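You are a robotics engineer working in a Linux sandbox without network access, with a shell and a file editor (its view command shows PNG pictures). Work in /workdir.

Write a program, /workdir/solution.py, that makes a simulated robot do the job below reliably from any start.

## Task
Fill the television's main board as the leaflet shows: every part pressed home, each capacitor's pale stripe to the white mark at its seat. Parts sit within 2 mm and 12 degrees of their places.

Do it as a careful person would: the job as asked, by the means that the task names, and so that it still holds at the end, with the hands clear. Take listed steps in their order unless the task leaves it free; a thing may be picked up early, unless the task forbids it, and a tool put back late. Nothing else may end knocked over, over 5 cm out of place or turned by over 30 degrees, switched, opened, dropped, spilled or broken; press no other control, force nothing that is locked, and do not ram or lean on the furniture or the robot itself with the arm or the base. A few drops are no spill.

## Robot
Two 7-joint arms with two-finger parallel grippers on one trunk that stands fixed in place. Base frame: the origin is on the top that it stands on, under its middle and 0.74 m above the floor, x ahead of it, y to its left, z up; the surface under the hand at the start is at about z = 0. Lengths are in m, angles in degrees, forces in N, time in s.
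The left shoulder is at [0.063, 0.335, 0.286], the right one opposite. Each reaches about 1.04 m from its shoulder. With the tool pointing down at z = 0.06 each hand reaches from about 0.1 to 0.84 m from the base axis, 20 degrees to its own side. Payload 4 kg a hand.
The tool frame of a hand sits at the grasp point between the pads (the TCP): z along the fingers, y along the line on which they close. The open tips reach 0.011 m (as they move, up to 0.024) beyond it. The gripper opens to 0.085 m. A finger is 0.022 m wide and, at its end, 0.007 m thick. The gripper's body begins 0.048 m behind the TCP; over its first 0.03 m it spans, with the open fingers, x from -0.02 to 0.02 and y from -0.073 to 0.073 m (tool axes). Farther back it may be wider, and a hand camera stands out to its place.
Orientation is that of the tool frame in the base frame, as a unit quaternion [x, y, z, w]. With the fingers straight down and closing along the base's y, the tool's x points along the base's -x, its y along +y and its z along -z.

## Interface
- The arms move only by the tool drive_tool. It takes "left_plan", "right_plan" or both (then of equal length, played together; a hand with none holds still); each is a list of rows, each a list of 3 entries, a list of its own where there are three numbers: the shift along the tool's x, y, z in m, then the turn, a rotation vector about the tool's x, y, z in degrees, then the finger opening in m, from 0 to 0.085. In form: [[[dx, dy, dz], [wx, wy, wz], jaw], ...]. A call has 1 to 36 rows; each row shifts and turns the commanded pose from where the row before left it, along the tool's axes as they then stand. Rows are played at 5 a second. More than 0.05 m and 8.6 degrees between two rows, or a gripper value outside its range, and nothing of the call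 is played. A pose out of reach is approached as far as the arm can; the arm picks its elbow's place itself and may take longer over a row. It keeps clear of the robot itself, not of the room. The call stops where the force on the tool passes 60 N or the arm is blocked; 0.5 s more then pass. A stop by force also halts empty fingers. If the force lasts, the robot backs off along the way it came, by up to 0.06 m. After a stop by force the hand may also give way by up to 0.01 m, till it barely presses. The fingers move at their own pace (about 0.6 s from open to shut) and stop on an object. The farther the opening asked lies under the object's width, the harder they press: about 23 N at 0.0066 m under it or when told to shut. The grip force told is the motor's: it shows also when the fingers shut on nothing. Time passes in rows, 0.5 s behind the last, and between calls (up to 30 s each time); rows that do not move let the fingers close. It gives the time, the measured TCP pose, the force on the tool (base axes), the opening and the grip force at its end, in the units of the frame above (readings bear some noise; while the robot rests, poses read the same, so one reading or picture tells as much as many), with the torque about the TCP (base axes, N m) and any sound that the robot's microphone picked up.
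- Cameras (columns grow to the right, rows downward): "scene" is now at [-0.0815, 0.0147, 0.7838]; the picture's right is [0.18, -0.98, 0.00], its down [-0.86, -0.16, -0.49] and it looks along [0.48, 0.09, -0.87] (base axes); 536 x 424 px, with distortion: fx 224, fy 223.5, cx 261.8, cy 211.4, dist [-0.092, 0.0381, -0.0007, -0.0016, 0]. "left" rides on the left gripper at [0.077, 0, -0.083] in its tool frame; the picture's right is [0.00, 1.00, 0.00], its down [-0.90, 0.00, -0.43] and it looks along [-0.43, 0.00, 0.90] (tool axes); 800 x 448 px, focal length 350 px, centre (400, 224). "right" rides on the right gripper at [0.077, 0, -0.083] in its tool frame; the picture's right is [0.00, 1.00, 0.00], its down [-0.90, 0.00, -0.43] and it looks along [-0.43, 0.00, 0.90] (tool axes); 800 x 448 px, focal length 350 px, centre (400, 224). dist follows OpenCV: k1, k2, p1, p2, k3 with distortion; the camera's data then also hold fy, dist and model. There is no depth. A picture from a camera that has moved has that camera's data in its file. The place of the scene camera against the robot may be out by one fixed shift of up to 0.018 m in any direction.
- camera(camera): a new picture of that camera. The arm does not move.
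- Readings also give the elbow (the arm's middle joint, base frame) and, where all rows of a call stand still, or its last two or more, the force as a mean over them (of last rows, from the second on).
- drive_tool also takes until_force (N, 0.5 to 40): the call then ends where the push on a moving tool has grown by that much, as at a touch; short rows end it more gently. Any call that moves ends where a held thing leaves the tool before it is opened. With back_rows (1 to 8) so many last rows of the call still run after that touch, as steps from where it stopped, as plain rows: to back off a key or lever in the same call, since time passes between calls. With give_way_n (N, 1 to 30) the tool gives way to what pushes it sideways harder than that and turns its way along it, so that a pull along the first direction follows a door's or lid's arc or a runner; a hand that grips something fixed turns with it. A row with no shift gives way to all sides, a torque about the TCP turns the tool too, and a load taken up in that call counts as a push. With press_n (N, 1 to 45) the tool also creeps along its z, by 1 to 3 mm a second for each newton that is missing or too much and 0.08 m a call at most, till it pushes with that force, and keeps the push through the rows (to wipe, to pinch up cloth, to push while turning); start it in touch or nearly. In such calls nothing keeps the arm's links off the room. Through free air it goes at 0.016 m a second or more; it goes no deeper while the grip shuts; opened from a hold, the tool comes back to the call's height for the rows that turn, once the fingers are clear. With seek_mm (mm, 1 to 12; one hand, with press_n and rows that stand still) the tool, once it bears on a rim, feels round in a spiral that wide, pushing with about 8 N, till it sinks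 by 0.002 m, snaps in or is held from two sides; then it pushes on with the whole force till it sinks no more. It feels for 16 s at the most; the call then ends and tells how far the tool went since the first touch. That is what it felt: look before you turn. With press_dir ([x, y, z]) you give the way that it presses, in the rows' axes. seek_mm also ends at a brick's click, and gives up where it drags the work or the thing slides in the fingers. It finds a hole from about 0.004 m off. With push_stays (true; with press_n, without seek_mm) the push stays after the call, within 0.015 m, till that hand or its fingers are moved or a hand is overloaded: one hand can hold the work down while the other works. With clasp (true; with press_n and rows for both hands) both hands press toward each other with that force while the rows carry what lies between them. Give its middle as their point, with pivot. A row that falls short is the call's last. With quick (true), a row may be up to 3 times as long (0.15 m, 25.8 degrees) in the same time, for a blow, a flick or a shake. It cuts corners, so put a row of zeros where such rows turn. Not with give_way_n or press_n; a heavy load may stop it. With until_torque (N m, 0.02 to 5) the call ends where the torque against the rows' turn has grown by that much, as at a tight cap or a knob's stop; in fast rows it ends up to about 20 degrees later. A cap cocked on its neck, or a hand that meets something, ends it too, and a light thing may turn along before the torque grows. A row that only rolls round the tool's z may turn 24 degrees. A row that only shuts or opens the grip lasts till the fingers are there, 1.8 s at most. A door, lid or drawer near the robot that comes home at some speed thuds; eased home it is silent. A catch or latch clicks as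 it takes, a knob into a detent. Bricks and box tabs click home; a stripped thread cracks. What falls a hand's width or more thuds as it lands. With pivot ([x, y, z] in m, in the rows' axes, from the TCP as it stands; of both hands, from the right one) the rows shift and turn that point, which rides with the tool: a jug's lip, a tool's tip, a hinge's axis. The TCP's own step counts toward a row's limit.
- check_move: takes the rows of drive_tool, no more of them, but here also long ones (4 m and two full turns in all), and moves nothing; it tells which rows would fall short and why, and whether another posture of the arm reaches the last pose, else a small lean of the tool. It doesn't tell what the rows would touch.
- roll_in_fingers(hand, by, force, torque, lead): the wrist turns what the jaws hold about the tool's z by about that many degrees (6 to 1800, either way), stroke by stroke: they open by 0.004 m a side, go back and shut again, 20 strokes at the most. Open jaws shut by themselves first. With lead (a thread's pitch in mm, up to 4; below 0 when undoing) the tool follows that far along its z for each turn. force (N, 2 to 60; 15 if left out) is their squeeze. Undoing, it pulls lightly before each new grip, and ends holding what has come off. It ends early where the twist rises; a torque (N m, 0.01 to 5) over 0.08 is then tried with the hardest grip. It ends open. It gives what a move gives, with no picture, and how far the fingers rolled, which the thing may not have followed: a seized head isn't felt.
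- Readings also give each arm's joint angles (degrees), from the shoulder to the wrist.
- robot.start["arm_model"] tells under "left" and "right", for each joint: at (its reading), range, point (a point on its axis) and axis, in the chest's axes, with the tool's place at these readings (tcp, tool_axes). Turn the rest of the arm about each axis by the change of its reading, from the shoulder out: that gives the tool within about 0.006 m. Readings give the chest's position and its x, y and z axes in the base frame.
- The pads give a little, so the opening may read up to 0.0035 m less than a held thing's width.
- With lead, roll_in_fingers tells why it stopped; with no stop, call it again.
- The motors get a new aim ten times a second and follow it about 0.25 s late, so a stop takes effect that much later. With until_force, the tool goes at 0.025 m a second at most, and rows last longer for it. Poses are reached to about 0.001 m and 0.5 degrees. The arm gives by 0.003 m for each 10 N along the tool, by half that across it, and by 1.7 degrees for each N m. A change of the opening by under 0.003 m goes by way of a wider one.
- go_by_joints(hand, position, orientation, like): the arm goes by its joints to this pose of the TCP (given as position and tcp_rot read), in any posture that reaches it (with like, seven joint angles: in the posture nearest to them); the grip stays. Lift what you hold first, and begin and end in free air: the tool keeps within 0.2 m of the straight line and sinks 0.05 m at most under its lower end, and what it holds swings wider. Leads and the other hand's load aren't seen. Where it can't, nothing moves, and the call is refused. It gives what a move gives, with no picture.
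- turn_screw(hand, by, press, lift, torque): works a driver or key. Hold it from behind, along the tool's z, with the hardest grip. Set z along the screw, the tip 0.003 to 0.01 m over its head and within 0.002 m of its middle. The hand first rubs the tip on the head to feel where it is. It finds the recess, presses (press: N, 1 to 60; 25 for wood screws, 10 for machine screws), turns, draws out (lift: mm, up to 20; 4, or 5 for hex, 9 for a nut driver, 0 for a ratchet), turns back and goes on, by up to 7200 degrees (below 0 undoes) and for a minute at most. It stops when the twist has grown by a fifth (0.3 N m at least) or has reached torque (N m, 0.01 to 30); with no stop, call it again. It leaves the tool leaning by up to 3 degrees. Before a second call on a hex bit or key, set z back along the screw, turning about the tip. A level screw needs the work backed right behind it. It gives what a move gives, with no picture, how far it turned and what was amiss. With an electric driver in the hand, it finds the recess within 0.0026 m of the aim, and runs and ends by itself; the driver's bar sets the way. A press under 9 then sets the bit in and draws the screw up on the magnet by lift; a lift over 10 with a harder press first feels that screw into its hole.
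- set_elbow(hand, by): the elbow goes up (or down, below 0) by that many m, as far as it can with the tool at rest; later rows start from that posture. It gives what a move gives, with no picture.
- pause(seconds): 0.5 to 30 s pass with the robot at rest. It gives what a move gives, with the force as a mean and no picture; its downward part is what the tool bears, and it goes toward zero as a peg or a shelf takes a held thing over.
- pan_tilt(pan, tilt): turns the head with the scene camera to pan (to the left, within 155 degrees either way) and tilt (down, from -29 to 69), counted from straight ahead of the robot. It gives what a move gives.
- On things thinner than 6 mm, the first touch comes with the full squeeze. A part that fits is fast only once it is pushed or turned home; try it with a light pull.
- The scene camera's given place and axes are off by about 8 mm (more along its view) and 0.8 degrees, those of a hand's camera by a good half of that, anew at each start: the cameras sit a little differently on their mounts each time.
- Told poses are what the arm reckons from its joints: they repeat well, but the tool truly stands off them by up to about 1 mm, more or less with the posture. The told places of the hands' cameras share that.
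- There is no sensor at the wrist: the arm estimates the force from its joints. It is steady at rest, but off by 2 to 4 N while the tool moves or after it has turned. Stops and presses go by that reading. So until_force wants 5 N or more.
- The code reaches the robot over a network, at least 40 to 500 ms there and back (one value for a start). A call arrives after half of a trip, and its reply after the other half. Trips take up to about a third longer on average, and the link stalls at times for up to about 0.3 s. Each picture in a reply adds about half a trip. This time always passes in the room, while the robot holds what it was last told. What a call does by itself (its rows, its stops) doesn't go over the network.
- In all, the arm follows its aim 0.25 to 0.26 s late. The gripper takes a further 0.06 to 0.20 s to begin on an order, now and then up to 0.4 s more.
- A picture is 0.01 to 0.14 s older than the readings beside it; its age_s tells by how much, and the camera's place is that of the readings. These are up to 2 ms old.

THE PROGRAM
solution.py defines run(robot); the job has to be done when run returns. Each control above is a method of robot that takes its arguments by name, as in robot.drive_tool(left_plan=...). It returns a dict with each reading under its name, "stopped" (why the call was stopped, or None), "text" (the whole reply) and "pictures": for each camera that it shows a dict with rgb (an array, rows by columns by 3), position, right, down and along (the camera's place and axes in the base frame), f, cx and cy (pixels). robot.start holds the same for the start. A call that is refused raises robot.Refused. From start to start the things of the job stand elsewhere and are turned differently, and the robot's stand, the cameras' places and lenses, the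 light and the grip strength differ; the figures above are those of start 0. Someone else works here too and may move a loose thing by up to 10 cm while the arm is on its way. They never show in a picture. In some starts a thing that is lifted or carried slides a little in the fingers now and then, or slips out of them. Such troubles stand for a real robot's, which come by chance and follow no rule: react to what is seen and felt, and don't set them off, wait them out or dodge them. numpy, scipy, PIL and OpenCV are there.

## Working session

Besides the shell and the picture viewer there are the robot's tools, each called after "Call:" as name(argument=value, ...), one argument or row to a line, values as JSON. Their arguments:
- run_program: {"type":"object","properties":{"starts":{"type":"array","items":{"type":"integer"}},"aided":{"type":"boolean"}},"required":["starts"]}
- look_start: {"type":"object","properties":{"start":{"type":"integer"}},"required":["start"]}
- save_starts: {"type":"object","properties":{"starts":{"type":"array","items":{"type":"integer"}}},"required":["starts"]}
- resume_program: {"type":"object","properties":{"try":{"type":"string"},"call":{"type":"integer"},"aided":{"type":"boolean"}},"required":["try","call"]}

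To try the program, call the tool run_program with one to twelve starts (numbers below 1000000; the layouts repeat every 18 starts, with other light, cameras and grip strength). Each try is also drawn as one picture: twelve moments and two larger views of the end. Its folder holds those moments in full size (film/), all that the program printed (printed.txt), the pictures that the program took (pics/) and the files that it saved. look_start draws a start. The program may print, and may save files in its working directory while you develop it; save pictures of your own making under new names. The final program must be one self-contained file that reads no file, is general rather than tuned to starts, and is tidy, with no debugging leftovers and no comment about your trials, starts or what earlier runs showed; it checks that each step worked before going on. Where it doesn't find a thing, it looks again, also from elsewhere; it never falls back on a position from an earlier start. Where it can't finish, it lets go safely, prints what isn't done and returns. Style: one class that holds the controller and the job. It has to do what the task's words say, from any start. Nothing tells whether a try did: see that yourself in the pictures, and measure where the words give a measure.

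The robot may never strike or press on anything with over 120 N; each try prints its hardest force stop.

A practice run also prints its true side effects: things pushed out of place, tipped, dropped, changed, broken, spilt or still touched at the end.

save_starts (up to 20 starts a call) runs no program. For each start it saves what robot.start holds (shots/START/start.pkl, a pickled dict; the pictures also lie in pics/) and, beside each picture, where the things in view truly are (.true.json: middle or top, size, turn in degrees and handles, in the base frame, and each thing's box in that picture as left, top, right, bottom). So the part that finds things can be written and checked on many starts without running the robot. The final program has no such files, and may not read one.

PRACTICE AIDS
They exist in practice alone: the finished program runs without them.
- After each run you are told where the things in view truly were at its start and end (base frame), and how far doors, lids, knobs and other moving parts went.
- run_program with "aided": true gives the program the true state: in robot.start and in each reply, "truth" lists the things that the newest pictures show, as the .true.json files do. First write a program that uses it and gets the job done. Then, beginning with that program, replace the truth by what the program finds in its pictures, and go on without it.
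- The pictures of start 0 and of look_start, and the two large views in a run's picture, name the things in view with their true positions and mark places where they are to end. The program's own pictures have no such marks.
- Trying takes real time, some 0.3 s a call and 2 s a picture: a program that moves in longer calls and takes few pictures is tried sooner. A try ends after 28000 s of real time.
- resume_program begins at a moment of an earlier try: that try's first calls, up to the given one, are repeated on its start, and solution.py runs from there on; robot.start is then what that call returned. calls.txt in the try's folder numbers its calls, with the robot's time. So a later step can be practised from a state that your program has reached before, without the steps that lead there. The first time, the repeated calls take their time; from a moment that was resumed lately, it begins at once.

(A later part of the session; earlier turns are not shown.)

```bash
cd /workdir && cat src/f_job.py | head -520
```

```text
# ---------------------------------------------------------------- the controller and the job

MOUNT = pose((77, 0, -82.2), (0, -25.5, 0)) @ pose(turn=(0, 0, 90))
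SHOULDERS = {"left": (63, 335), "right": (63, -335)}
READY, PARKED, REACHING = [16, 23, 0, 64, 0, 93, -16], [50, 0, 0, 75, 0, -60, 0], [59, 53, 0, 122, 0, -85]
HANDOVER, ASIDE = level(470, 350, 185, 150) @ DOWN, level(520, 420, 205, 180) @ DOWN
HANDED = "in the right hand", "offered by the right hand"
LOOKOUTS = [(350, 100), (450, 250), (250, -50), (250, 250), (500, 50), (600, 350)]


def raised(place, by):
    return level(0, 0, by) @ place


def at_height(place, z):
    return raised(place, z - place[2, 3])


def drawn_back(tool, by):
    return tool @ pose((0, 0, -by))


def viewpoint(target, distance, heading, lean=0):
    """The pose of the tool at which its camera looks at the target from this distance."""
    return level(*target, heading) @ DOWN @ pose(turn=(0, lean, 0)) @ pose((0.43 * distance - 77, 0, 83 - 0.9 * distance))


def coordinates(tool):
    """A tool pose as its position, its heading, and the two parts of its swing away from straight down."""
    turn = tool @ DOWN
    heading = np.degrees(np.arctan2(turn[1, 0] - turn[0, 1], turn[0, 0] + turn[1, 1]))
    return np.r_[tool[:3, 3], heading, turn_of(turn @ level(0, 0, 0, -heading))[:2]]


def easy_heading(position, hand="left"):
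    """The heading at which the wrist is in the middle of its range: with the camera toward the shoulder."""
    return np.angle(complex(*(SHOULDERS[hand] - position[:2])), deg=True)


class BoardFiller:
    """Looks, picks and presses with the left hand. The right one only helps to turn a fallen part upright.

    A step that does not work raises RuntimeError with what was seen or felt.
    """

    def __init__(self, robot):
        self.robot, self.reading, self.setbacks = robot, robot.start, (RuntimeError, robot.Refused)
        self.reading_error, self.mount_error = {hand: np.zeros(3) for hand in SHOULDERS}, np.eye(4)
        self.aim = {hand: self.tool(hand) for hand in SHOULDERS}
        self.jaw = {hand: 85.0 for hand in SHOULDERS}
        self.board = self.printed = self.easel = self.overview = self.held = self.hold = self.grip = None
        self.stands, self.surveys, self.snapped, self.helping = {}, [], False, False
        self.parts = [Record(kind=shape, seat=pose(seat), stand=stand, cell=np.r_[STAND_PITCH * cell, 0], place=None, top=None,
                             state="in its stand", taken_from=None, strayed=False) for shape, seat, stand, cell in LEAFLET]

    # ------------------------------------------------------------ moving

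    def tool(self, hand="left"):
        turn = Rotation.from_quat(self.reading[hand + "_tcp_rot"]).as_rotvec(degrees=True)
        return pose(np.multiply(self.reading[hand + "_position"], 1000) - self.reading_error[hand], turn)

    def opening(self, hand="left"):
        return self.reading[hand + "_width"] * 1000

    def rows(self, goals, hand, pace, turn_pace, jaw):
        """Rows that lead through the goals, turning the way round that keeps the wrist within its range."""
        before, rows = self.aim[hand], []
        wrist = self.reading[hand + "_joint angles"][6] * (1 if hand == "left" else -1)
        for goal in goals:
            start, end = coordinates(before), coordinates(goal)
            wrist += wrap(easy_heading(end, hand) - easy_heading(start, hand))
            turn = wrap(end[3] - start[3])
            if abs(turn) > 30:
                turn = wrist - wrap(wrist - turn)
            end[3], wrist = start[3] + turn, wrist - turn
            count = int(max(norm((end - start)[:3]) / pace, (abs(turn) + norm((end - start)[4:])) / turn_pace)) + 1
            for point in np.linspace(start, end, count + 1)[1:]:
                after = pose(point[:3], (*point[4:], 0)) @ level(0, 0, 0, point[3]) @ DOWN
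                step, before = inv(before) @ after, after
                rows.append([(step[:3, 3] / 1000).tolist(), turn_of(step).tolist(), jaw / 1000])
        return rows

    def move(self, *goals, jaw=None, hand="left", pace=45.0, rest=0, **options):
        """Drives the tool through the goals, then rests for some rows. Tells whether it went all the way."""
        jaw = self.jaw[hand] = self.jaw[hand] if jaw is None else float(np.clip(jaw, 0, 85))
        rows = self.rows(goals, hand, pace, 8.0, jaw) + [[[0, 0, 0], [0, 0, 0], jaw / 1000]] * rest
        for first in range(0, len(rows), 36):
            self.reading = self.robot.drive_tool(**{hand + "_plan": rows[first:first + 36]}, **options)
            self.snapped |= any(line.startswith("heard") and "snap" in line for line in self.reading["text"].splitlines())
            if self.reading["stopped"]:
                break
        # The arm settles a little beside its aim, so a small miss is only half believed.
        aim = goals[-1] if goals else self.aim[hand]
        miss = inv(aim) @ self.tool(hand)
        off = max(norm(miss[:3, 3]) / 1.5, norm(turn_of(miss)))
        self.aim[hand] = self.tool(hand) if self.reading["stopped"] or off > 1 else aim @ pose(miss[:3, 3] / 2, turn_of(miss) / 2)
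        if self.held and self.opening() < self.grip.width - 4:
            self.unload("lost")
            raise RuntimeError("it slipped out of the fingers")
        return not self.reading["stopped"]

    def feel(self, *goals, pace=5.0, force=8, hand="left"):
        """Goes slowly through the goals and stops at a touch."""
        return self.move(*goals, hand=hand, pace=pace, until_force=force)

    def in_reach(self, *goals, jaw):
        return "fall short" not in self.robot.check_move(left_plan=self.rows(goals, "left", 200, 45, jaw))["text"]

    def safe_height(self):
        """The height of the TCP at which the fingers and their load pass over everything."""
        load = norm(apply(self.hold, corners(self.held.kind.solids)), axis=-1) if self.held else [0]
        tops = [apply(place, corners(solids))[:, 2].max() for place, solids in self.things(self.held)]
        return max(STAND_HEIGHT + LINE.height, *tops) + 12 + max(25, *load)

    def travel(self, goal, jaw=None):
        """Goes over everything to the goal, or to above it where it lies low."""
        height, here = self.safe_height(), self.aim["left"]
        way = [at_height(here, height)] * int(here[2, 3] < height - 3)
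        if here[2, 3] < height - 15 and jaw is not None:
            self.move(way.pop())
        goal = at_height(goal, max(height, goal[2, 3]))
        if not self.move(*way, goal, jaw=jaw, rest=1):
            raise RuntimeError("the arm was stopped on its way")
        if norm((self.tool() - goal)[:3, 3]) > 15 or norm(turn_of(inv(goal) @ self.tool())) > 4:
            self.get_ready()
            raise RuntimeError("the arm does not reach that far")

    def raise_elbow(self):
        """Brings the left elbow back up where turns of the hand have swung it out."""
        if abs(self.reading["left_joint angles"][2]) > 35:
            self.reading = self.robot.set_elbow(hand="left", by=0.2)
            self.aim["left"] = self.tool()

    def pose_at(self, hand, posture):
        """The pose of the tool at these joint angles."""
        arm, link = self.robot.start["arm_model"][hand], pose(np.multiply(self.reading["chest position"], 1000))
        for turn, point, axis in zip(np.subtract(posture, arm["at"]), np.multiply(arm["point"], 1000), np.array(arm["axis"])):
            link = link @ pose(point, turn * axis) @ pose(-point)
        return link @ pose(np.multiply(arm["tcp"], 1000), turn_of(np.transpose(arm["tool_axes"])))

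    def swing(self, hand, posture, goal=None):
        """Goes by the joints to this posture, or to the goal in a posture like it."""
        goal = self.pose_at(hand, posture) if goal is None else goal
        self.reading = self.robot.go_by_joints(hand=hand, position=(goal[:3, 3] / 1000).tolist(), like=list(map(float, posture)),
                                               orientation=Rotation.from_matrix(goal[:3, :3]).as_quat().tolist())
        self.aim[hand] = self.tool(hand)
        if self.reading["stopped"]:
            raise RuntimeError("the arm was stopped on its way")

    def swing_right_arm(self, posture):
        """Goes in short stages, so that the elbow stays in front of the shoulder and off the wall."""
        for stage in np.linspace(self.reading["right_joint angles"], posture, 4)[1:]:
            self.swing("right", stage)

    def park_right_hand(self):
        if self.helping and norm((self.tool("right") - HANDOVER)[:3, 3]) < 90:
            self.move(drawn_back(self.tool("right"), 120), hand="right")
        if self.helping:
            self.travel(ASIDE)
        self.swing_right_arm(PARKED)
        self.helping = False

    def get_ready(self):
        """Brings the left arm, high over the table, into the posture in which it works."""
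        self.move(at_height(self.tool(), 380))
        self.swing("left", READY)

    # ------------------------------------------------------------ looking

    def view_of(self, reply, hand):
        picture = reply["pictures"][hand]
        axes = np.transpose([picture[name] for name in ("right", "down", "along")])
        rgb, told = np.float32(picture["rgb"]), pose(np.multiply(picture["position"], 1000), turn_of(axes))
        tool = told @ inv(MOUNT)
        return Record(rgb=rgb, tone=tone_of(rgb), told=told, camera=told @ self.mount_error, tool=tool, focal=picture["f"],
                      centre=np.array([picture["cx"], picture["cy"]]) - 0.5, fingers=[(tool, finger_solids(self.opening(hand)))])

    def look(self):
        """A new view from the left hand. The camera's told place is the standard to which the arm's readings are brought."""
        view = self.view_of(self.robot.camera(camera="left"), "left")
        self.reading_error["left"] += np.clip((self.tool() - view.tool)[:3, 3], -1.5, 1.5) / 3
        return view

    def look_at(self, target, distance, heading, jaw=85):
        self.travel(viewpoint(target, distance, heading), None if self.held else jaw)
        return self.look()

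    def look_round(self, target):
        """Close views of the target from up to four sides, spread over those that the arm reaches."""
        tools = [viewpoint(target, 220, easy_heading(target) + turn) for turn in range(-120, 121, 20)]
        tools = [at_height(tool, max(tool[2, 3], self.safe_height())) for tool in tools]
        tools = [tool for tool in tools if has_room(tool, 60, [(self.easel, EASEL)]) and self.in_reach(tool, jaw=60)]
        views = []
        for index in np.linspace(0, len(tools) - 1, min(len(tools), 4)):
            if self.in_reach(tools[round(index)], jaw=60):
                self.travel(tools[round(index)], jaw=60)
                views.append(self.look())
        self.raise_elbow()
        return views

    def look_again(self, view):
        """A new view from where this one was taken."""
        self.travel(view.tool, jaw=0)
        self.raise_elbow()
        return self.look()

    def place_of(self, part):
        if part is self.held:
            return self.tool() @ self.hold
        return self.board @ part.seat if part.state == "seated" else part.place

    def things(self, but=None):
        """The poses and solids of all that is known to stand on the table or to be held over it."""
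        parts = [part for part in self.parts if part is not but and part.place is not None and part.state != "lost"]
        return [(self.board, BOARD), *[(stand, STAND) for stand in self.stands.values()],
                *[(self.place_of(part), part.kind.body) for part in parts],
                *[(self.tool("right"), hand_solids(self.opening("right"))) for part in self.parts if part.state in HANDED]]

    # ------------------------------------------------------------ finding the board

    def spot_board(self, views):
        """Finds the empty board roughly, in these views or else by looking round the table."""
        for spot in [None, *LOOKOUTS]:
            if spot:
                self.move(viewpoint((*spot, 0), 380, -180), jaw=85, rest=1)
                views = [self.look()]
            sightings = [one for one in map(sight_empty_board, views) if one]
            if sightings:
                board = max(sightings, key=lambda one: len(one.holes)).board
                self.board = level(*board[:2, 3], BOARD_HEIGHT, yaw_of(board))
                return
        raise RuntimeError("the main board is not to be seen")

    def study_board(self):
        """Looks at the empty board from four sides, to learn its pose, its print and how the camera sits on the hand."""
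        sightings = []
        for distance, heading, lean in [(240, 65, 0), (220, 0, 25), (210, -45, -8), (220, -115, 10)] * 3:
            self.travel(viewpoint(self.board[:3, 3], distance, yaw_of(self.board) + heading, lean), 85)
            sighting = sight_empty_board(self.look())
            if not sighting or len(sighting.holes) < 12:
                self.spot_board([])
                continue
            sightings = [*sightings[-3:], sighting]
            self.board = level(*sighting.board[:2, 3], BOARD_HEIGHT, yaw_of(sighting.board))
            if len(sightings) == 4 and (solved := solve_mount(sightings)):
                (self.mount_error, self.board), self.printed = solved, learn_print(sightings)
                for part in self.parts:
                    self.read_mark(part, sightings)
                return
        raise RuntimeError("the views of the main board do not agree")

    @staticmethod
    def read_mark(part, sightings):
        """Turns a capacitor's seat so that the stripe comes to the white mark."""
        if part.kind.striped:
            turns = [pale_turn([one.view], part.kind, one.board @ raised(part.seat, -part.kind.height)) for one in sightings]
            LOG("mark", np.array(turns))  #DEV
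            part.seat = part.seat @ level(0, 0, 0, 180 * (np.median(np.abs(turns)) > 110))

    def see_board(self, view, reach=6, turns=(0,)):
        """Updates the board's pose from the view. Tells whether the view shows it."""
        before = self.board
        self.board = search_print(view, self.printed, before, reach, turns)
        board = fit_print(view, self.printed, self.board, self.things())
        self.board = before if board is None else board
        return board is not None

    def find_board(self):
        """Finds the board anew, from high enough to see it wherever it may have been pushed."""
        for distance, heading in ((330, -90), (330, 0), (420, -45)):
            view = self.look_at(self.board[:3, 3], distance, yaw_of(self.board) + heading)
            if self.see_board(view, 140, range(-40, 41)):
                return view
        raise RuntimeError("the main board is not to be seen")

    # ------------------------------------------------------------ finding the parts

    def see_stand(self, view, square, numbers):
        """Tells which of the stands the square is, by the parts in it, and notes where these are."""
        fits = []
        for number, turn in product(numbers, range(0, 360, 90)):
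            members = [part for part in self.parts if part.stand == number and part.state == "in its stand"]
            shape = assembly(STAND, [(part.cell, part.kind) for part in members])
            stand, quality = fit_shape([view], shape, square @ level(0, 0, 0, turn), (4, 4, 0, 0, 0, 2))
            shift = inv(self.stands.get(number, stand)) @ stand
            if norm(shift[:3, 3]) < 150 and abs(yaw_of(shift)) < 45:
                fits.append((quality, stand, number, members))
        quality, stand, number, members = max(fits, key=lambda fit: fit[0], default=(0, None, None, None))
        LOG("stand", [round(float(fit[0]), 2) for fit in fits], fits and stand[:3, 3])  #DEV
        if quality < 0.3 or (number not in self.stands and quality < 1.2 * np.median([fit[0] for fit in fits])):
            return None
        self.stands[number] = stand
        self.sort_cards(view, stand, [part for part in members if part.kind.hue is not None])
        for part in members:
            part.place = stand @ pose(part.cell)
            part.top = top_of(view, part.kind, part.place)
        return number

    @staticmethod
    def sort_cards(view, stand, cards):
        """Gives each card the slot in which its colour is seen."""
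        slots = [(card.cell, np.median(top_of(view, card.kind, stand @ pose(card.cell)), 0) @ [0, 1, 1j]) for card in cards]
        hues = np.exp(-1j * np.radians([card.kind.hue for card in cards]))
        LOG("cards", np.angle([slot[1] for slot in slots], deg=True), np.abs([slot[1] for slot in slots]))  #DEV
        for card, (cell, _) in zip(cards, max(permutations(slots), key=lambda order: np.real(hues @ [slot[1] for slot in order]))):
            card.cell = cell

    def find_stands(self, numbers):
        """Looks for these stands from above the board, then from places round it."""
        missing, z = set(numbers), self.board[2, 3] - BOARD_HEIGHT + STAND_HEIGHT
        for x, y in ((0, 0), (-260, 0), (180, 0), (0, -150), (-260, -200), (0, 100)):
            view = self.look_at(apply(self.board, (x, y, 0)), 440, yaw_of(self.board) - 90, jaw=0)
            for square in wooden_squares(view, z, [(self.board, BOARD)])[:3]:
                missing.discard(self.see_stand(view, square, missing))
                if not missing:
                    return
        raise RuntimeError("a stand with parts is not to be seen")

    def see_part(self, part, view, reach):
        """The part's pose within reach of where it is thought to be, or None if the view does not show it there."""
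        place = self.place_of(part)
        about = level(*apply(place, part.kind.middle), yaw_of(place))
        found, quality = fit_shape([view], part.kind, place, reach, self.things(part), about)
        LOG("see", part.kind.name, (inv(place) @ found)[:3, 3], turn_of(inv(place) @ found), quality)  #DEV
        return found if quality > 0.4 else None

    def see_load(self, view, gripped, freely):
        """Updates how the part sits in the fingers: it may have slid up or down since it was gripped, or freely along the pads."""
        shape, place = self.held.kind, view.tool @ gripped
        about = place @ level(0, 0, 0, np.degrees(np.arctan2(-gripped[1, 0], gripped[1, 1])))
        found, quality = fit_shape([view], shape, place, (5 * freely, 1, 16, 0, 12 * freely, 0), about=about)
        if shape.striped:
            found = found @ level(0, 0, 0, pale_turn([view], shape, found))
        LOG("load", (inv(about) @ found @ inv(place) @ about)[:3, 3], turn_of(inv(place) @ found), quality)  #DEV
        self.hold = inv(view.tool) @ found if quality > 0.3 else gripped

    def within_reach(self, points):
        """Which points are on the table round the work and clear of the robot's own feet."""
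        x, y, _ = np.moveaxis(apply(inv(self.board), points), -1, 0)
        left, right, trunk = (norm(points[..., :2] - foot, axis=-1) for foot in (*SHOULDERS.values(), (0, 0)))
        return (abs(x) < 560) & (y > -330) & (points[..., 0] > -60) & (left > 200) & (right > 100) & (trunk > 55)

    def suspect_spots(self, part):
        """Where a part that strayed may lie, each spot with the eye that saw it: where it was, and where the table has changed."""
        emptied = [(self.stands[one.stand] @ pose(one.cell), one.kind.body) for one in self.parts if one.state != "in its stand"]
        middles = [apply(place, part.kind.middle) for place in (part.place, part.taken_from) if place is not None]
        known = [np.array([(x, y, 20), (x, y, 500)]) for x, y, _ in middles]
        if middles[0][2] < 30 + part.kind.height / 2:
            yield known[0]
        for before in (self.overview, *self.surveys):
            now = self.look_again(before)
            if before is self.overview and not self.see_board(now):
                self.find_board()
            expected = emptied + ([] if before is self.overview else self.things()[1 + len(self.stands):])
            spots = [(spot, now.camera[:3, 3]) for spot in changes(before, now, expected, self.within_reach)[:3]]
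            yield from spots[:1] + known + spots[1:]

    def search(self, part):
        """Finds a part that fell or was moved. Tells whether it did."""
        tried, part.strayed = [], True
        spread = grid(*[10 + part.kind.height / 4] * 2, 2).reshape(-1, 3)
        for spot, eye in self.suspect_spots(part):
            if any(norm(spot - other) < 12 for other in tried):
                continue
            tried.append(spot)
            LOG("spot", spot)  #DEV
            middles = [eye + (spot - eye) * (z - eye[2]) / (spot - eye)[2] + spread for z in range(4, 72, 3)]
            if self.recognise(part, self.look_round(spot), np.concatenate(middles)):
                return True
            self.travel(self.pose_at("left", READY))
        return False

    def recognise(self, part, views, middles):
        """Takes the part's pose from the views, with its middle near one of these points. Tells whether they show it."""
        place, quality = fit_tumbled(views, part.kind, middles, self.things(part)) if len(views) > 1 else (None, 0)
        LOG("tumbled", part.kind.name, quality, quality and apply(place, part.kind.middle), quality and place[2, :3])  #DEV
        if quality > 0.46:
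            part.place = right_way_round(views, part.kind, place, part.top, self.things(part)) if place[2, 2] > 0.6 else place
        return quality > 0.46

    # ------------------------------------------------------------ handling one part

    def choose_grip(self, part):
        """The best grip that the arm reaches and that has room for the hand, and the opening with which to come down."""
        things, height, refused = [*self.things(part), (self.easel, EASEL)], self.safe_height() + 30, []
        for grip in chain(upright_grips(part.kind), loose_grips(part.kind, part.place, unit(SHOULDERS["left"] - part.place[:2, 3]))):
            goal, seat = part.place @ grip.tool, self.board @ part.seat @ grip.tool
            if goal[2, 2] > -0.72 or any(norm(turn_of(inv(other) @ goal)) < 5 for other in refused):
                continue
            if not has_room(goal, grip.width, things) or grip.upright and not has_room(seat, grip.width + 4, things):
                continue
            if jaw := next((jaw for jaw in np.minimum(grip.width + np.array([16, 10, 6]), 85) if has_room(goal, jaw, things)), None):
                onward = [at_height(goal, height), at_height(seat, height), seat] * grip.upright
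                if self.in_reach(at_height(drawn_back(goal, 40), height), goal, *onward, jaw=jaw):
                    LOG("grip", grip.upright, grip.width, jaw, grip.foot, grip.bearing, coordinates(goal))  #DEV
                    return grip, jaw
                refused.append(goal)
        raise RuntimeError("the hand cannot get at it")

    def pick(self, part):
        """Looks at the part from close above and closes the fingers on it."""
        grip, jaw = self.choose_grip(part)
        self.travel(drawn_back(part.place @ grip.tool, 40), jaw)
        view = self.look()
        place = self.see_part(part, view, (5, 5, 0, 0, 0, 5))
        if place is None:
            self.note_missing(part)
            raise RuntimeError("it is not where it was")
        turn = pale_turn([view], part.kind, place) if part.kind.striped and grip.upright else 0
        part.place = place @ level(0, 0, 0, turn)
        if abs(turn) > 25:
            raise RuntimeError("its stripe points elsewhere")
        if part.state == "in its stand":
            part.top = top_of(view, part.kind, part.place)
        goal = part.place @ grip.tool
        self.feel(drawn_back(goal, 40), goal)
        came_down = norm((self.tool() - goal)[:3, 3]) < 3
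        if came_down:
            self.move(jaw=0, rest=1)
        if not came_down or abs(self.opening() - grip.width) > 2.5:
            self.move(jaw=jaw, rest=1)
            self.move(drawn_back(self.tool(), 40), pace=10)
            part.state = {"lying loose": "lost", HANDED[1]: HANDED[0]}.get(part.state, part.state)
            raise RuntimeError("the fingers did not close on it" if came_down else "the fingers met something on their way down")
        self.held, self.grip, self.hold, part.state = part, grip, inv(grip.tool), "in the hand"
        self.hold[::2, 3] = apply(inv(self.tool()), place[:3, 3])[::2]

    def note_missing(self, part):
        """A part that is not in its place has either moved with its stand or is lost."""
        before = part.place
        if part.state == "in its stand":
            self.find_stands([part.stand])
        if norm((part.place - before)[:3, 3]) < 3:
            part.state = "in the right hand" if part.state in HANDED else "lost"

    def unload(self, state):
        part = self.held
        part.taken_from, part.place, part.state, self.held = part.place, self.place_of(part), state, None

    def let_go(self, state):
        self.unload(state)
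        self.move(jaw=self.opening() + 8, rest=1)

    def put_down(self, part):
        """Lays the part as flat as it can where there is most room on a stand."""
        spots = np.concatenate([apply(stand, grid(64, 64, 8)).reshape(-1, 3) for stand in self.stands.values()])
        spot = spots[np.argmax(clearance(spots + (0, 0, 55), self.things(part)) - norm(spots - HANDOVER[:3, 3], axis=-1) / 50)]
        tools = [level(0, 0, 0, easy_heading(spot)) @ DOWN @ pose(turn=(0, lean, 0)) for lean in range(-40, 41, 5)]
        body = apply(self.hold, cloud(part.kind.solids, 3))
        tool = min(tools, key=lambda one: np.ptp(apply(one, body)[:, 2]) + 5 * one[2, 2])
        goal = pose(spot - (*apply(tool, body)[:, :2].mean(0), apply(tool, body)[:, 2].min())) @ tool
        self.travel(goal)
        self.feel(raised(goal, -2), force=6)
        self.let_go("lost")
        self.move(drawn_back(self.tool(), 40), pace=10)

    def hand_over(self, part, grip):
        """Has the right hand take the part by its foot, with this grip, and hold it upright for the left one."""
        self.travel(ASIDE)
        self.raise_elbow()
        roll, self.helping = np.angle(complex(*(HANDOVER @ self.hold @ grip.tool)[2, :2]), deg=True), True
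        self.swing_right_arm([*REACHING, np.clip(roll, -165, 165)])
        self.travel(HANDOVER)
        goal = self.place_of(part) @ grip.tool
        self.move(drawn_back(goal, 70), jaw=grip.width + 16, hand="right", rest=3)
        if not self.feel(goal, hand="right"):
            raise RuntimeError("the right hand met something on its way to it")
        self.move(jaw=0, rest=1, hand="right")
        if abs(self.opening("right") - grip.width) > 4.5:
            raise RuntimeError("the right hand did not close on it")
        self.let_go("in the right hand")
        self.move(raised(self.tool(), 25), pace=8)
        self.move(raised(self.tool(), 90))
        self.swing("right", [*REACHING, np.copysign(165, roll)], level(*HANDOVER[:3, 3], REACHING[0]) @ pose(turn=(0, 90, 0)))
        part.place = self.tool("right") @ inv(grip.tool)

    def offer(self, part):
        """Looks at how the part stands in the right hand."""
        middle = apply(part.place, part.kind.middle)
        self.recognise(part, self.look_round(middle), middle + cloud([block(20, 20, 20)], 2))
        part.state = "offered by the right hand" if self.opening("right") > 0.8 else "lost"

    def take_over(self):
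        """Has the right hand let go of the part and return to its place."""
        self.move(jaw=self.opening("right") + 14, rest=1, hand="right")
        self.park_right_hand()

    def press(self, force, **options):
        """Presses the load straight down. Tells whether it has been heard to snap in."""
        self.move(rest=5, press_n=force, press_dir=(-self.tool()[2, :3]).tolist(), **options)
        LOG("press", force, (inv(self.board @ self.held.seat) @ self.place_of(self.held))[:3, 3])  #DEV
        return self.snapped

    def holds_fast(self, part):
        """Tries a part that stands in its seat with a light pull."""
        in_seat = norm((self.place_of(part) - self.board @ part.seat)[:3, 3]) < 5
        return in_seat and not self.feel(raised(self.tool(), 25), force=10)

    def insert(self, part):
        """Carries the part to its seat and presses it till it snaps in."""
        gripped, pins = self.hold, part.kind.pins
        for attempt in range(6):
            if self.holds_fast(part):
                return
            if part.strayed and attempt % 2:
                gripped = self.hold = gripped @ level(0, 0, 0, part.kind.twin)
            self.travel(self.board @ part.seat @ inv(self.hold))
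            view = self.look()
            self.see_load(view, gripped, freely=attempt in (2, 3, 5))
            if not self.see_board(view):
                self.find_board()
                continue
            goal, self.snapped = self.board @ part.seat @ inv(self.hold), False
            if not self.feel(raised(goal, 45), raised(goal, pins + 6)):
                continue
            self.feel(raised(goal, pins + 4), raised(goal, -2), pace=2.5, force=6)
            if self.snapped or self.press(15):
                return
```

```bash
cd /workdir && sed -n 520,600p src/f_job.py; cat dev/tail.py dev/exp_drop.py dev/rec.sh dev/ed.py
```

```text
                return
            in_holes = (self.tool() - goal)[2, 3] < pins - 0.5
            if in_holes and (self.press(26) or self.press(34)) or attempt and self.press(24, seek_mm=attempt // 2 + 3):
                return
        self.put_down(part)
        raise RuntimeError("it does not go into its seat")

    def release(self, part):
        """Lets go of the part and makes sure that it sits all the way down in its seat."""
        self.let_go("seated")
        self.travel(self.tool())
        view = self.look()
        if not self.see_board(view):
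            view = self.find_board()
        place = self.see_part(part, view, (0, 0, 8, 0, 0, 0))
        if place is None or (place - self.place_of(part))[2, 3] > 1.8:
            part.state = "lost"
            raise RuntimeError("it does not seem to sit in its seat")

    def advance(self, part):
        """Takes the part one stage nearer to its seat."""
        if self.helping and part.state not in HANDED:
            self.take_over()
        elif part.state == "in the right hand":
            self.offer(part)
        elif part.state == "lost":
            part.state = "lying loose" if self.search(part) else "nowhere to be seen"
        elif not self.held:
            self.pick(part)
        elif self.grip.upright:
            self.insert(part)
            self.press(np.clip(0.7 * self.reading["left_grip_force"], 15, 25))
            self.release(part)
        elif grip := foot_grip(part.kind, self.grip):
            self.hand_over(part, grip)
        else:
            self.put_down(part)

    def install(self, part):
        """Brings the part into its seat from wherever it is, and goes on from wherever a setback leaves it."""
        self.overview, setbacks = self.look_again(self.surveys[0]), 0
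        for _ in range(40):
            try:
                self.advance(part)
            except self.setbacks as setback:
                print(f"{part.kind.name}: {setback}")
                setbacks += 1
            if part.state in ("seated", "nowhere to be seen") or setbacks > 7:
                break
        self.empty_hands()

    def empty_hands(self):
        if self.helping:
            self.park_right_hand()
        if self.held:
            self.put_down(self.held)

    def survey(self):
        """Takes the wide views with which later ones are compared, and finds the leaflet's easel."""
        self.easel = find_easel(self.look_at(apply(self.board, (0, 40, 0)), 480, yaw_of(self.board) - 90, jaw=0), self.board)
        self.surveys = [self.look_at(apply(self.board, (0, y, 0)), 520, yaw_of(self.board) - 90, jaw=0) for y in (-50, -260)]

    def run(self):
        try:
            self.park_right_hand()
            self.get_ready()
            self.spot_board([self.view_of(self.robot.start, hand) for hand in SHOULDERS])
            self.study_board()
            self.find_stands({part.stand for part in self.parts})
            self.survey()
            for part in self.parts:
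                self.install(part)
            self.get_ready()
        except self.setbacks as setback:
            print(f"Stopped: {setback}")
        undone = [f"{part.kind.name} ({part.state})" for part in self.parts if part.state != "seated"]
        print("Not done: " + ", ".join(undone) if undone else "All parts are pressed home.")


def run(robot):
    BoardFiller(robot).run()


import pickle, time, traceback
np.set_printoptions(precision=2, suppress=True, linewidth=250)
LINES = []
def LOG(*a):
    LINES.append(' '.join('%.2f' % x if isinstance(x, (float, np.floating)) else str(x) for x in a))
_print = print
def print(*a):
    LOG('PRINT', *a); sum(l.startswith('PRINT') for l in LINES) < 9 and _print(*a)
class Spy:
    def __init__(s, robot): s.r = robot; s.start = robot.start; s.Refused = robot.Refused; s.n = 0; s.shots = []; s.job = None
    def __getattr__(s, name):
        def call(**k):
            r = getattr(s.r, name)(**k); s.n += 1; j = s.job
            if name == 'camera':
                p = dict(list(r['pictures'].values())[0]); p['png'] = cv2.imencode('.png', p.pop('rgb'))[1]
                s.shots.append(dict(n=s.n, cam=k['camera'], pic=p, truth=r.get('truth'), reading={a: b for a, b in j.reading.items() if a not in ('pictures', 'arm_model')},
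                    job=pickle.dumps({a: b for a, b in vars(j).items() if a not in ('robot', 'reading', 'printed', 'overview', 'surveys', 'setbacks')})))
                LOG('#%d picture %d' % (s.n, len(s.shots) - 1))
                if r.get('truth') and j.held:
                    P = j.place_of(j.held); K = j.held.kind
                    for t in r['truth']:
                        d = apply(inv(P), np.array(t['centre']) * 1000) - (0, 0, (K.height - K.pins) / 2)
                        if t['name'] == K.name and norm(d) < 25: LOG('  true load', d, 'yaw', wrap(t['yaw'] - yaw_of(P)), 'tilt', t['tilt'])
            elif name == 'check_move':
                if 'fall short' in r['text']: LOG('#%d check' % s.n, r['text'][:300])
            else:
                extra = [l[:300].replace('the force on the tool changed by as much as was asked','touch').split('; the commanded')[0] for l in r['text'].split('\n') if not l.startswith(('left_', 'right_', 'chest', 'head', 't:', 'left joints', 'right joints'))]
                h = k.get('hand', 'right' if 'right_plan' in k else 'left')
                LOG('#%d' % s.n, r['t'], name[:5], {a: (len(b) if 'plan' in a else b) for a, b in k.items() if a not in ('press_dir', 'position', 'orientation', 'like')}, np.array(r[h + '_position']) * 1000, 'F', r[h + '_contact_force'], 'w', r[h + '_width'] * 1000, r[h + '_grip_force'], 'q', np.int32(r[h + '_joint angles']), *extra)
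            return r
        return call
def run(robot):
    spy = Spy(robot); spy.job = job = BoardFiller(spy); t = time.time()
    try: job.run()
    except Exception: _print(traceback.format_exc()[-900:])
    finally:
        _print('t', job.reading['t'], 'calls', spy.n, 'pics', len(spy.shots), 'real', round(time.time() - t), 'cpu', round(time.process_time()))
        pickle.dump(dict(shots=spy.shots, printed=job.printed), open('shots.pkl', 'wb')); open('log.txt', 'w').write('\n'.join(LINES) + '\n')

def drop_insert(self, part):
    k = [p is part for p in self.parts].index(True)
    if not hasattr(self, 'rng'):
        self.rng = np.random.default_rng(int(self.robot.start['pictures']['left']['rgb'].sum()) % 100000); self.phase = self.rng.integers(EVERY)
    if (k + self.phase) % EVERY or part.strayed: return INSERT(self, part)
    goal = self.board @ part.seat @ inv(self.hold)
    if self.rng.random() < 0.15:
        self.travel(goal); self.move(raised(goal, self.rng.uniform(15, 70)))
    else:
        f = self.rng.uniform(0, 1); t = self.tool(); t[:3, 3] += f * (goal - t)[:3, 3]; self.travel(t)
    LOG('DROP', k); self.held = None
    self.move(level(*self.rng.normal(0, 6, 2), 0) @ self.tool(), jaw=self.opening() + 20, pace=2.5); self.move(rest=3)
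    part.place, part.state = self.tool() @ self.hold, 'lost'
    raise RuntimeError('DROPPED')
INSERT, BoardFiller.insert = BoardFiller.insert, drop_insert
def short_install(self, part):
    if [p is part for p in self.parts].index(True) in ONLY and self.reading['t'] < LIMIT and all(p.state != 'in the right hand' for p in self.parts): INSTALL(self, part)
INSTALL, BoardFiller.install = BoardFiller.install, short_install
def print(*a):
    LOG('PRINT', *a)
    if 'Not done' in a[0] or 'All parts' in a[0] or 'Stopped' in a[0]: _print(', '.join(x for x in a[0].split(', ') if 'its stand' not in x)[:300])
EVERY, ONLY, LIMIT = 3, range(17), 2000
#!/bin/sh
for f in /workdir/runs/$1*/log.txt; do echo == $f; awk '/^#[0-9]+ [0-9]/{n=$1} /^PRINT|^tumbled|^grip False|^DROP|^round|seek|leant|out of reach/{print n, $0}' $f | grep -v "set_e\|DROPPED" | sed "s/F \[[^]]*\]//; s/drive {'left_plan'//; s/ \+/ /g; s/q \[[^]]*\]//" | cut -c1-${2:-130}; done

def sub(path, *pairs):
    s=open(path).read()
    for a,b in zip(pairs[::2],pairs[1::2]):
        assert s.count(a)==1,(path,a,s.count(a))
        s=s.replace(a,b)
    open(path,'w').write(s)
def between(path,a,b,new):
    s=open(path).read();i=s.index(a);j=s.index(b,i+1) if b else len(s)
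    open(path,'w').write(s[:i]+new+s[j:])
```

```bash
cd /workdir && cat src/a_geom.py src/b_model.py src/c_board.py
```

```text
"""Fills the television's main board in the order of the leaflet.

Lengths are in millimetres and angles in degrees; a pose is a 4 x 4 matrix.
"""
from itertools import chain, islice, permutations, product
from types import SimpleNamespace as Record

import cv2
import numpy as np
from numpy.lib.stride_tricks import sliding_window_view
from numpy.linalg import inv, norm
from scipy.optimize import least_squares
from scipy.spatial.distance import cdist
from scipy.spatial.transform import Rotation


# ---------------------------------------------------------------- poses and pictures

def pose(shift=(0, 0, 0), turn=(0, 0, 0)):
    """The pose with this origin and this rotation vector."""
    matrix = np.eye(4)
    matrix[:3, :3] = cv2.Rodrigues(np.radians(np.asarray(turn, float)))[0]
    matrix[:3, 3] = shift
    return matrix


def level(x, y, z, yaw=0.0):
    return pose((x, y, z), (0, 0, yaw))


def yaw_of(matrix):
    return np.degrees(np.arctan2(matrix[1, 0], matrix[0, 0]))


def turn_of(matrix):
    return Rotation.from_matrix(matrix[:3, :3]).as_rotvec(degrees=True)


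def wrap(angle, period=360):
    return (angle + period / 2) % period - period / 2


def apply(matrix, points):
    return np.asarray(points, float) @ matrix[:3, :3].T + matrix[:3, 3]


def project(view, points, camera=None):
    """The pixels at which the view shows these points."""
    seen = apply(inv(view.camera if camera is None else camera), points)
    return seen[..., :2] / np.maximum(seen[..., 2:], 1.0) * view.focal + view.centre


def sample(image, pixels):
    pixels = pixels.astype(np.float32)
    return cv2.remap(image, pixels[..., 0], pixels[..., 1], cv2.INTER_LINEAR, borderMode=cv2.BORDER_REPLICATE)


def in_frame(view, pixels, margin=3):
    size = np.array(view.rgb.shape[1::-1])
    return ((pixels >= margin) & (pixels < size - 1 - margin)).all(-1)


def grid(half_x, half_y, step):
    """Points of the plane z = 0 round the origin; rows go along y, columns along x."""
    x, y = (np.arange(-round(half / step), round(half / step) + 1) * step for half in (half_x, half_y))
    x, y = np.meshgrid(x, y)
    return np.stack([x, y, 0 * x], -1)


def peak_offset(before, peak, after):
    return 0.5 * (before - after) / np.minimum(before + after - 2 * peak, -1e-9)



# ---------------------------------------------------------------- the things of the job

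def block(x, y, z, fillet=0.0, drum=False):
    """A box or an upright drum; x, y and z are spans, or lengths that are centred on the origin."""
    low, high = np.array([(-span / 2, span / 2) if np.isscalar(span) else span for span in (x, y, z)], float).T
    return Record(low=low, high=high, fillet=fillet, drum=drum)


def drum(diameter, z, fillet=0.0, at=(0, 0)):
    return block(*[(c - diameter / 2, c + diameter / 2) for c in at], z, fillet, drum=True)


def kind(name, body, holes, across, tips, pin=(1.6, 1.6, 6), hue=None, twin=0):
    """A kind of part. Its origin is the middle of the face that it sits on, and its axes are the board's.

    It has a pin for each of the holes. The fingers close on the first solid of its body along the axis `across`,
    with their tips at the height `tips`. Turned by `twin` it looks much the same, but its pins do not fit.
    """
    pins = [block((x - pin[0] / 2, x + pin[0] / 2), (y - pin[1] / 2, y + pin[1] / 2), (-pin[2], 0)) for x, y in holes]
    height = max(solid.high[2] for solid in body)
    return Record(name=name, body=body, solids=body + pins, holes=holes, across=across, tips=tips, pins=pin[2], hue=hue, twin=twin,
                  striped=body[0].drum, height=height, middle=np.array([0, 0, height / 2]), size=body[0].high - body[0].low)


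def capacitor(name, diameter, height):
    body = [drum(diameter, (0, height), 1.5), drum(0.62 * diameter, (height, height + 0.2))]
    return kind(name, body, [(-5, 0), (5, 0)], 1, height - 22)


def card(colour, hue):
    body = [block(11.9, 47.6, (28.7, 43.7), 1.2), block(1.6, 47, (1.5, 28.7)), block(5.5, 48, (0, 1.5))]
    return kind(colour + " signal card", body, [(0, 0)], 0, 27, pin=(1.6, 40, 8), hue=hue)


FUSE = kind("fuse carrier", [block(11, 27.2, (0, 12.4), 0.8), block(5, 20.4, (12, 17.3), 1.2), block(4.4, 9.2, (17.1, 17.3))],
            [(0, -8), (0, 8)], 0, 3, (1.6, 5, 6))
COIL = kind("coil can", [block(13.7, 13.7, (0, 21.8), 0.5), drum(5.8, (22, 22.2))], [(-4, 0), (4, 0)], 0, 5, twin=90)
RELAY = kind("relay", [block(21.1, 15.9, (0, 21.3), 0.8)], [(-7, -4), (-7, 4), (7, 0)], 1, 5, twin=180)
DELAY = kind("delay line", [block(36.7, 8.9, (0, 27.4), 0.8)], [(-14, 0), (14, 0)], 1, 7)
SHORT, TALL = capacitor("short capacitor", 21.8, 29.8), capacitor("tall capacitor", 24.6, 39.8)
YELLOW, BLUE, RED, GREEN = card("yellow", 80), card("blue", -110), card("red", 30), card("green", 160)
FINS = [block((x - 0.8, x + 0.8), (0, 13.2), (0, 44.2)) for x in 8.1 * np.r_[-2:3]]
SINK = kind("heat sink", [block(34, (-3, 0), (0, 44.2)), block(15.6, (-7.8, -3), (7, 27), 0.5), *FINS],
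            [(-14, -1.5), (14, -1.5), (0, 8)], 0, 25)
TUNER = kind("tuner can", [block(57.9, 15.9, (0, 39), 0.5), drum(9.3, (39, 50.6), 0.5, (-19, 0))],
             [(-25, 0), (12, 0), (25, 0)], 1, 17)
LINE = kind("line transformer", [block(39.6, 33.6, (0, 49.2), 4.0), block((-29.8, -19.8), 9.8, (2, 48.7), 0.5),
                                 block((19.8, 31), 21.8, (5, 41.7), 1.0), drum(13.3, (55.7, 63.4), 1.5, (-9.4, 4.4))],
            [(-14, -9), (-14, 9), (13, 0)], 1, 25)

# In the leaflet's order: the kind, its seat on the board, its stand, and the column and row of the holes cut for it there.
LEAFLET = [(FUSE, (78, -61, 0), 1, (-1, -1)), (FUSE, (113, -61, 0), 1, (1, 0)),
           (COIL, (-36, -8, 0), 0, (0, 0)), (COIL, (0, -8, 0), 0, (1, -1)),
           (RELAY, (-47, -61, 0), 1, (0, -1)), (DELAY, (-100, -61, 0), 0, (-1, -1)),
           (SHORT, (-3, -59, 0), 1, (-1, 0)), (SHORT, (39, -59, 0), 1, (1, -1)),
           (YELLOW, (-112, 55, 10.3), 0, (1, 1)), (BLUE, (-78, 55, 10.3), 0, (-1, 0)),
           (RED, (-44, 55, 10.3), 0, (0, 1)), (GREEN, (-10, 55, 10.3), 0, (1, 0)),
           (TALL, (52, -7, 0), 1, (0, 0)), (TALL, (100, -7, 0), 1, (-1, 1)),
           (SINK, (34, 57, 0), 0, (-1, 1)), (TUNER, (-96, -8, 0), 0, (0, -1)),
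           (LINE, (97, 57, 0), 1, (1, 1))]
HOLES = [(np.add(seat, (x, y, 0.0)), 1.6 * (shape is FUSE)) for shape, seat, *_ in LEAFLET for x, y in shape.holes if not seat[2]]
BOARD_HEIGHT, STAND_HEIGHT, STAND_PITCH = 19.0, 12.5, np.array([66, 68])
BOARD = [block(294, 192, (-BOARD_HEIGHT, -0.2)), *[block((x - 5, x + 5), (29.5, 80.5), (0, 10)) for x in (-112, -78, -44, -10)]]
STAND = [block(206, 206, (-STAND_HEIGHT, -0.2))]
EASEL, EASEL_LEAN = [block(640, (0, 200), (0, 330))], 33
PRINT_STEP = 0.5


# ---------------------------------------------------------------- seeing the board

def gaze(view, z):
    """The point at this height at which the view is aimed."""
    eye, along = view.camera[:3, 3], view.camera[:3, 2]
    return eye + along * (z - eye[2]) / along[2]


def find_empty_board(view):
    """The board's rough pose from the pattern of its holes, wherever it lies in the view."""
    step = 0.6
    points = grid(330, 330, step) + gaze(view, BOARD_HEIGHT)
    pixels = project(view, points)
    flat = sample(view.rgb[..., 1], pixels)
    radius = norm(grid(3.6, 3.6, step), axis=-1)
    template = cv2.GaussianBlur(np.float32(np.select([radius < 2, radius < 3.2], [0, 1], 0.5)), (0, 0), 0.8)
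    match = np.pad(cv2.matchTemplate(flat, template, cv2.TM_CCOEFF_NORMED), len(template) // 2)
    depth = cv2.dilate(flat, np.ones((9, 9))) - flat
    peaks = (match > 0.7) & (match == cv2.dilate(match, np.ones((7, 7)))) & (depth > 12) & in_frame(view, pixels)
    spots = (points[peaks] @ [1, 1j, 0])[np.argsort(-match[peaks])[:60]]
    holes = np.array([hole @ [1, 1j, 0] for hole, _ in HOLES])
    spans = holes[None] - holes[:, None]
    best, found = 11, None
    for i, first in enumerate(spots[:14]):
        for second in spots[i + 1:20]:
            span = second - first
            a, b = np.nonzero((abs(abs(spans) - abs(span)) < 0.1 * abs(span)) & (abs(spans) > 40))
            turns = span / spans[a, b]
            origins = (first + second) / 2 - turns * (holes[a] + holes[b]) / 2
            misses = abs((origins[:, None] + turns[:, None] * holes)[..., None] - spots).min(-1)
            votes = np.maximum(1 - (misses / 4) ** 2, 0).sum(-1)
            if votes.max(initial=0) > best:
                k, eye = votes.argmax(), view.camera[:3, 3]
                origin = eye + ((origins[k].real, origins[k].imag, BOARD_HEIGHT) - eye) / abs(turns[k])
                best, found = votes[k], level(*origin, np.angle(turns[k], deg=True))
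    return found


def see_holes(view, board, reach):
    """The holes that show within reach of where this pose of the board puts them, and their pixels."""
    step, holes, pixels, green = 0.2, [], [], view.rgb[..., 1].copy()
    for hole, stretch in HOLES:
        u, v, _ = np.moveaxis(grid(3.2, 3.2 + stretch, step), -1, 0)
        radius = (abs(u) ** 2.6 + np.maximum(abs(v) - stretch, 0) ** 2.6) ** (1 / 2.6)
        template = cv2.GaussianBlur(np.float32(radius > 1.8), (0, 0), 0.4 / step)
        taps = project(view, apply(board, hole + grid(3.2 + reach, 3.2 + stretch + reach, step)))
        patch = sample(green, taps)
        match = cv2.matchTemplate(patch, template, cv2.TM_CCOEFF_NORMED, mask=np.float32(radius < 2.8))
        _, score, _, (x, y) = cv2.minMaxLoc(np.nan_to_num(match, posinf=0))
        if score > 0.88 and np.ptp(patch) > 25 and in_frame(view, taps).all() and 0 < min(x, y) <= max(x, y) < len(match) - 1:
            shift = np.array([x + peak_offset(*match[y, x - 1:x + 2]), y + peak_offset(*match[y - 1:y + 2, x])])
            holes.append(hole)
            pixels.append(project(view, apply(board, hole + [*(shift - len(match) // 2) * step, 0])))
    return np.reshape(holes, (-1, 3)), np.reshape(pixels, (-1, 2))


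def sight_empty_board(view):
    """The empty board's pose as this view alone shows it, with the holes seen and their pixels; or None."""
    board, change = find_empty_board(view), np.zeros(6)
    if board is None:
        return None

    def misfit(c):
        misses = project(view, apply(board @ pose(c[:3], c[3:]), holes)) - pixels
        return np.r_[misses.ravel() / 0.2, c / (9, 9, 9, 2, 2, 5)]

    for reach in (3.0, 1.6, 0.8):
        holes, pixels = see_holes(view, board @ pose(change[:3], change[3:]), reach)
        change = least_squares(misfit, change, loss="soft_l1").x
    return Record(view=view, board=board @ pose(change[:3], change[3:]), holes=holes, pixels=pixels)


def solve_mount(sightings):
    """The camera's offset from its told place and the board's pose that explain all the sightings; or None."""
    def misfit(x):
        slips = x[10:].reshape(-1, 3)
        misses = [project(one.view, apply(level(*x[6:10]), one.holes) + slip, one.view.told @ pose(x[:3], x[3:6])) - one.pixels
                  for one, slip in zip(sightings, slips)]
        return np.r_[np.concatenate(misses).ravel() / 0.15, slips.ravel() / 0.3]

    board = sightings[-1].board
    x = least_squares(misfit, np.r_[np.zeros(6), board[:3, 3], yaw_of(board), np.zeros(3 * len(sightings))], loss="soft_l1").x
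    LOG("mount", x, [len(one.holes) for one in sightings], np.median(abs(misfit(x))))  #DEV
    if abs(x[10:]).max() > 1.0 or np.median(abs(misfit(x))) > 1.2:
        return None
    return pose(x[:3], x[3:6]), level(*x[6:10])


def print_of(view, board, things=(), margin=0):
    """The fine detail that the view shows in the board's plane, evened out in contrast; NaN where it is out of sight."""
    points = apply(board, grid(134 + margin, 92 + margin, PRINT_STEP))
    pixels = project(view, points)
    flat = cv2.GaussianBlur(sample(view.rgb[..., 1], pixels), (0, 0), 0.7)
    covered = hidden(view, points[::3, ::3], [*view.fingers, *things]) | ~in_frame(view, pixels[::3, ::3])
    covered = cv2.resize(cv2.dilate(np.uint8(covered), np.ones((3, 3))), flat.shape[::-1]) > 0
    detail = np.where(covered, 0, flat - cv2.blur(flat, (9, 9)))
    return np.where(covered, np.nan, detail / np.sqrt(cv2.blur(detail ** 2, (21, 21)) + 16))


def learn_print(sightings):
    """The empty board's print as seen from above."""
    layers = [print_of(one.view, one.board, [(one.board, BOARD[1:])]) for one in sightings]
    return np.float32(np.ma.median(np.ma.masked_invalid(layers), axis=0).filled(0))


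def search_print(view, printed, board, reach, turns, things=()):
    """The pose, within reach of this one and at one of the turns, at which the board's print best matches the view."""
    seen = cv2.pyrDown(np.nan_to_num(print_of(view, board, things, reach)))
    middle, printed, best = (np.array(seen.shape[::-1]) - 1) / 2, cv2.pyrDown(printed), (-np.inf, board)
    for turn in turns:
        turned = cv2.warpAffine(seen, cv2.getRotationMatrix2D(middle, turn, 1), seen.shape[::-1])
        _, score, _, at = cv2.minMaxLoc(cv2.matchTemplate(turned, printed, cv2.TM_CCORR))
        if score > best[0]:
            best = score, board @ level(0, 0, 0, turn) @ level(*np.multiply(at, 2 * PRINT_STEP) - reach, 0)
    return best[1]


def fit_print(view, printed, board, things):
    """The pose close to this one at which the board's print matches the view, or None if it does not."""
    x, y, _ = np.moveaxis(grid(134, 92, PRINT_STEP), -1, 0)
    slope_y, slope_x = np.gradient(printed, PRINT_STEP)
    shown = np.isfinite(print_of(view, board, things)) & (cv2.blur(printed ** 2, (5, 5)) > 0.05)
    terms = np.stack([printed, -slope_x, -slope_y, np.radians(slope_x * y - slope_y * x)], -1)[shown]
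    if shown.sum() * PRINT_STEP ** 2 < 300:
        return None
    for _ in range(4):
        seen = np.nan_to_num(print_of(view, board))[shown]
        gain, *change = np.linalg.lstsq(terms, seen)[0]
        dx, dy, turn = np.array(change) / max(gain, 0.3)
        board = board @ level(dx, dy, 0, turn)
    LOG('board', board[:2, 3], yaw_of(board), round(shown.sum() * PRINT_STEP ** 2), np.corrcoef(seen, terms[:, 0])[0, 1])  #DEV
    return board if np.corrcoef(seen, terms[:, 0])[0, 1] > 0.35 else None


def find_easel(view, board):
    """The pose of the leaflet's easel. Its foot is the nearest long line behind the board beyond which it is paler."""
    turns, points = np.arange(-20, 21), grid(180, 110, 2) + (0, 216, 0)
    frames = [level(*board[:2, 3], 0, yaw_of(board) + turn) for turn in turns]
    light = np.array([sample(view.tone, project(view, apply(frame, points)))[..., 0] for frame in frames])
    rise = np.clip(light[:, 2:] - light[:, :-2], -0.2, 0.2).mean(-1)
    rise *= rise == cv2.dilate(rise, np.ones((41, 5)))
    row = np.argmax(rise.max(0) > 0.75 * rise.max())
    return frames[rise[:, row].argmax()] @ pose((0, points[row, 0, 1], 0), (-EASEL_LEAN, 0, 0))
```

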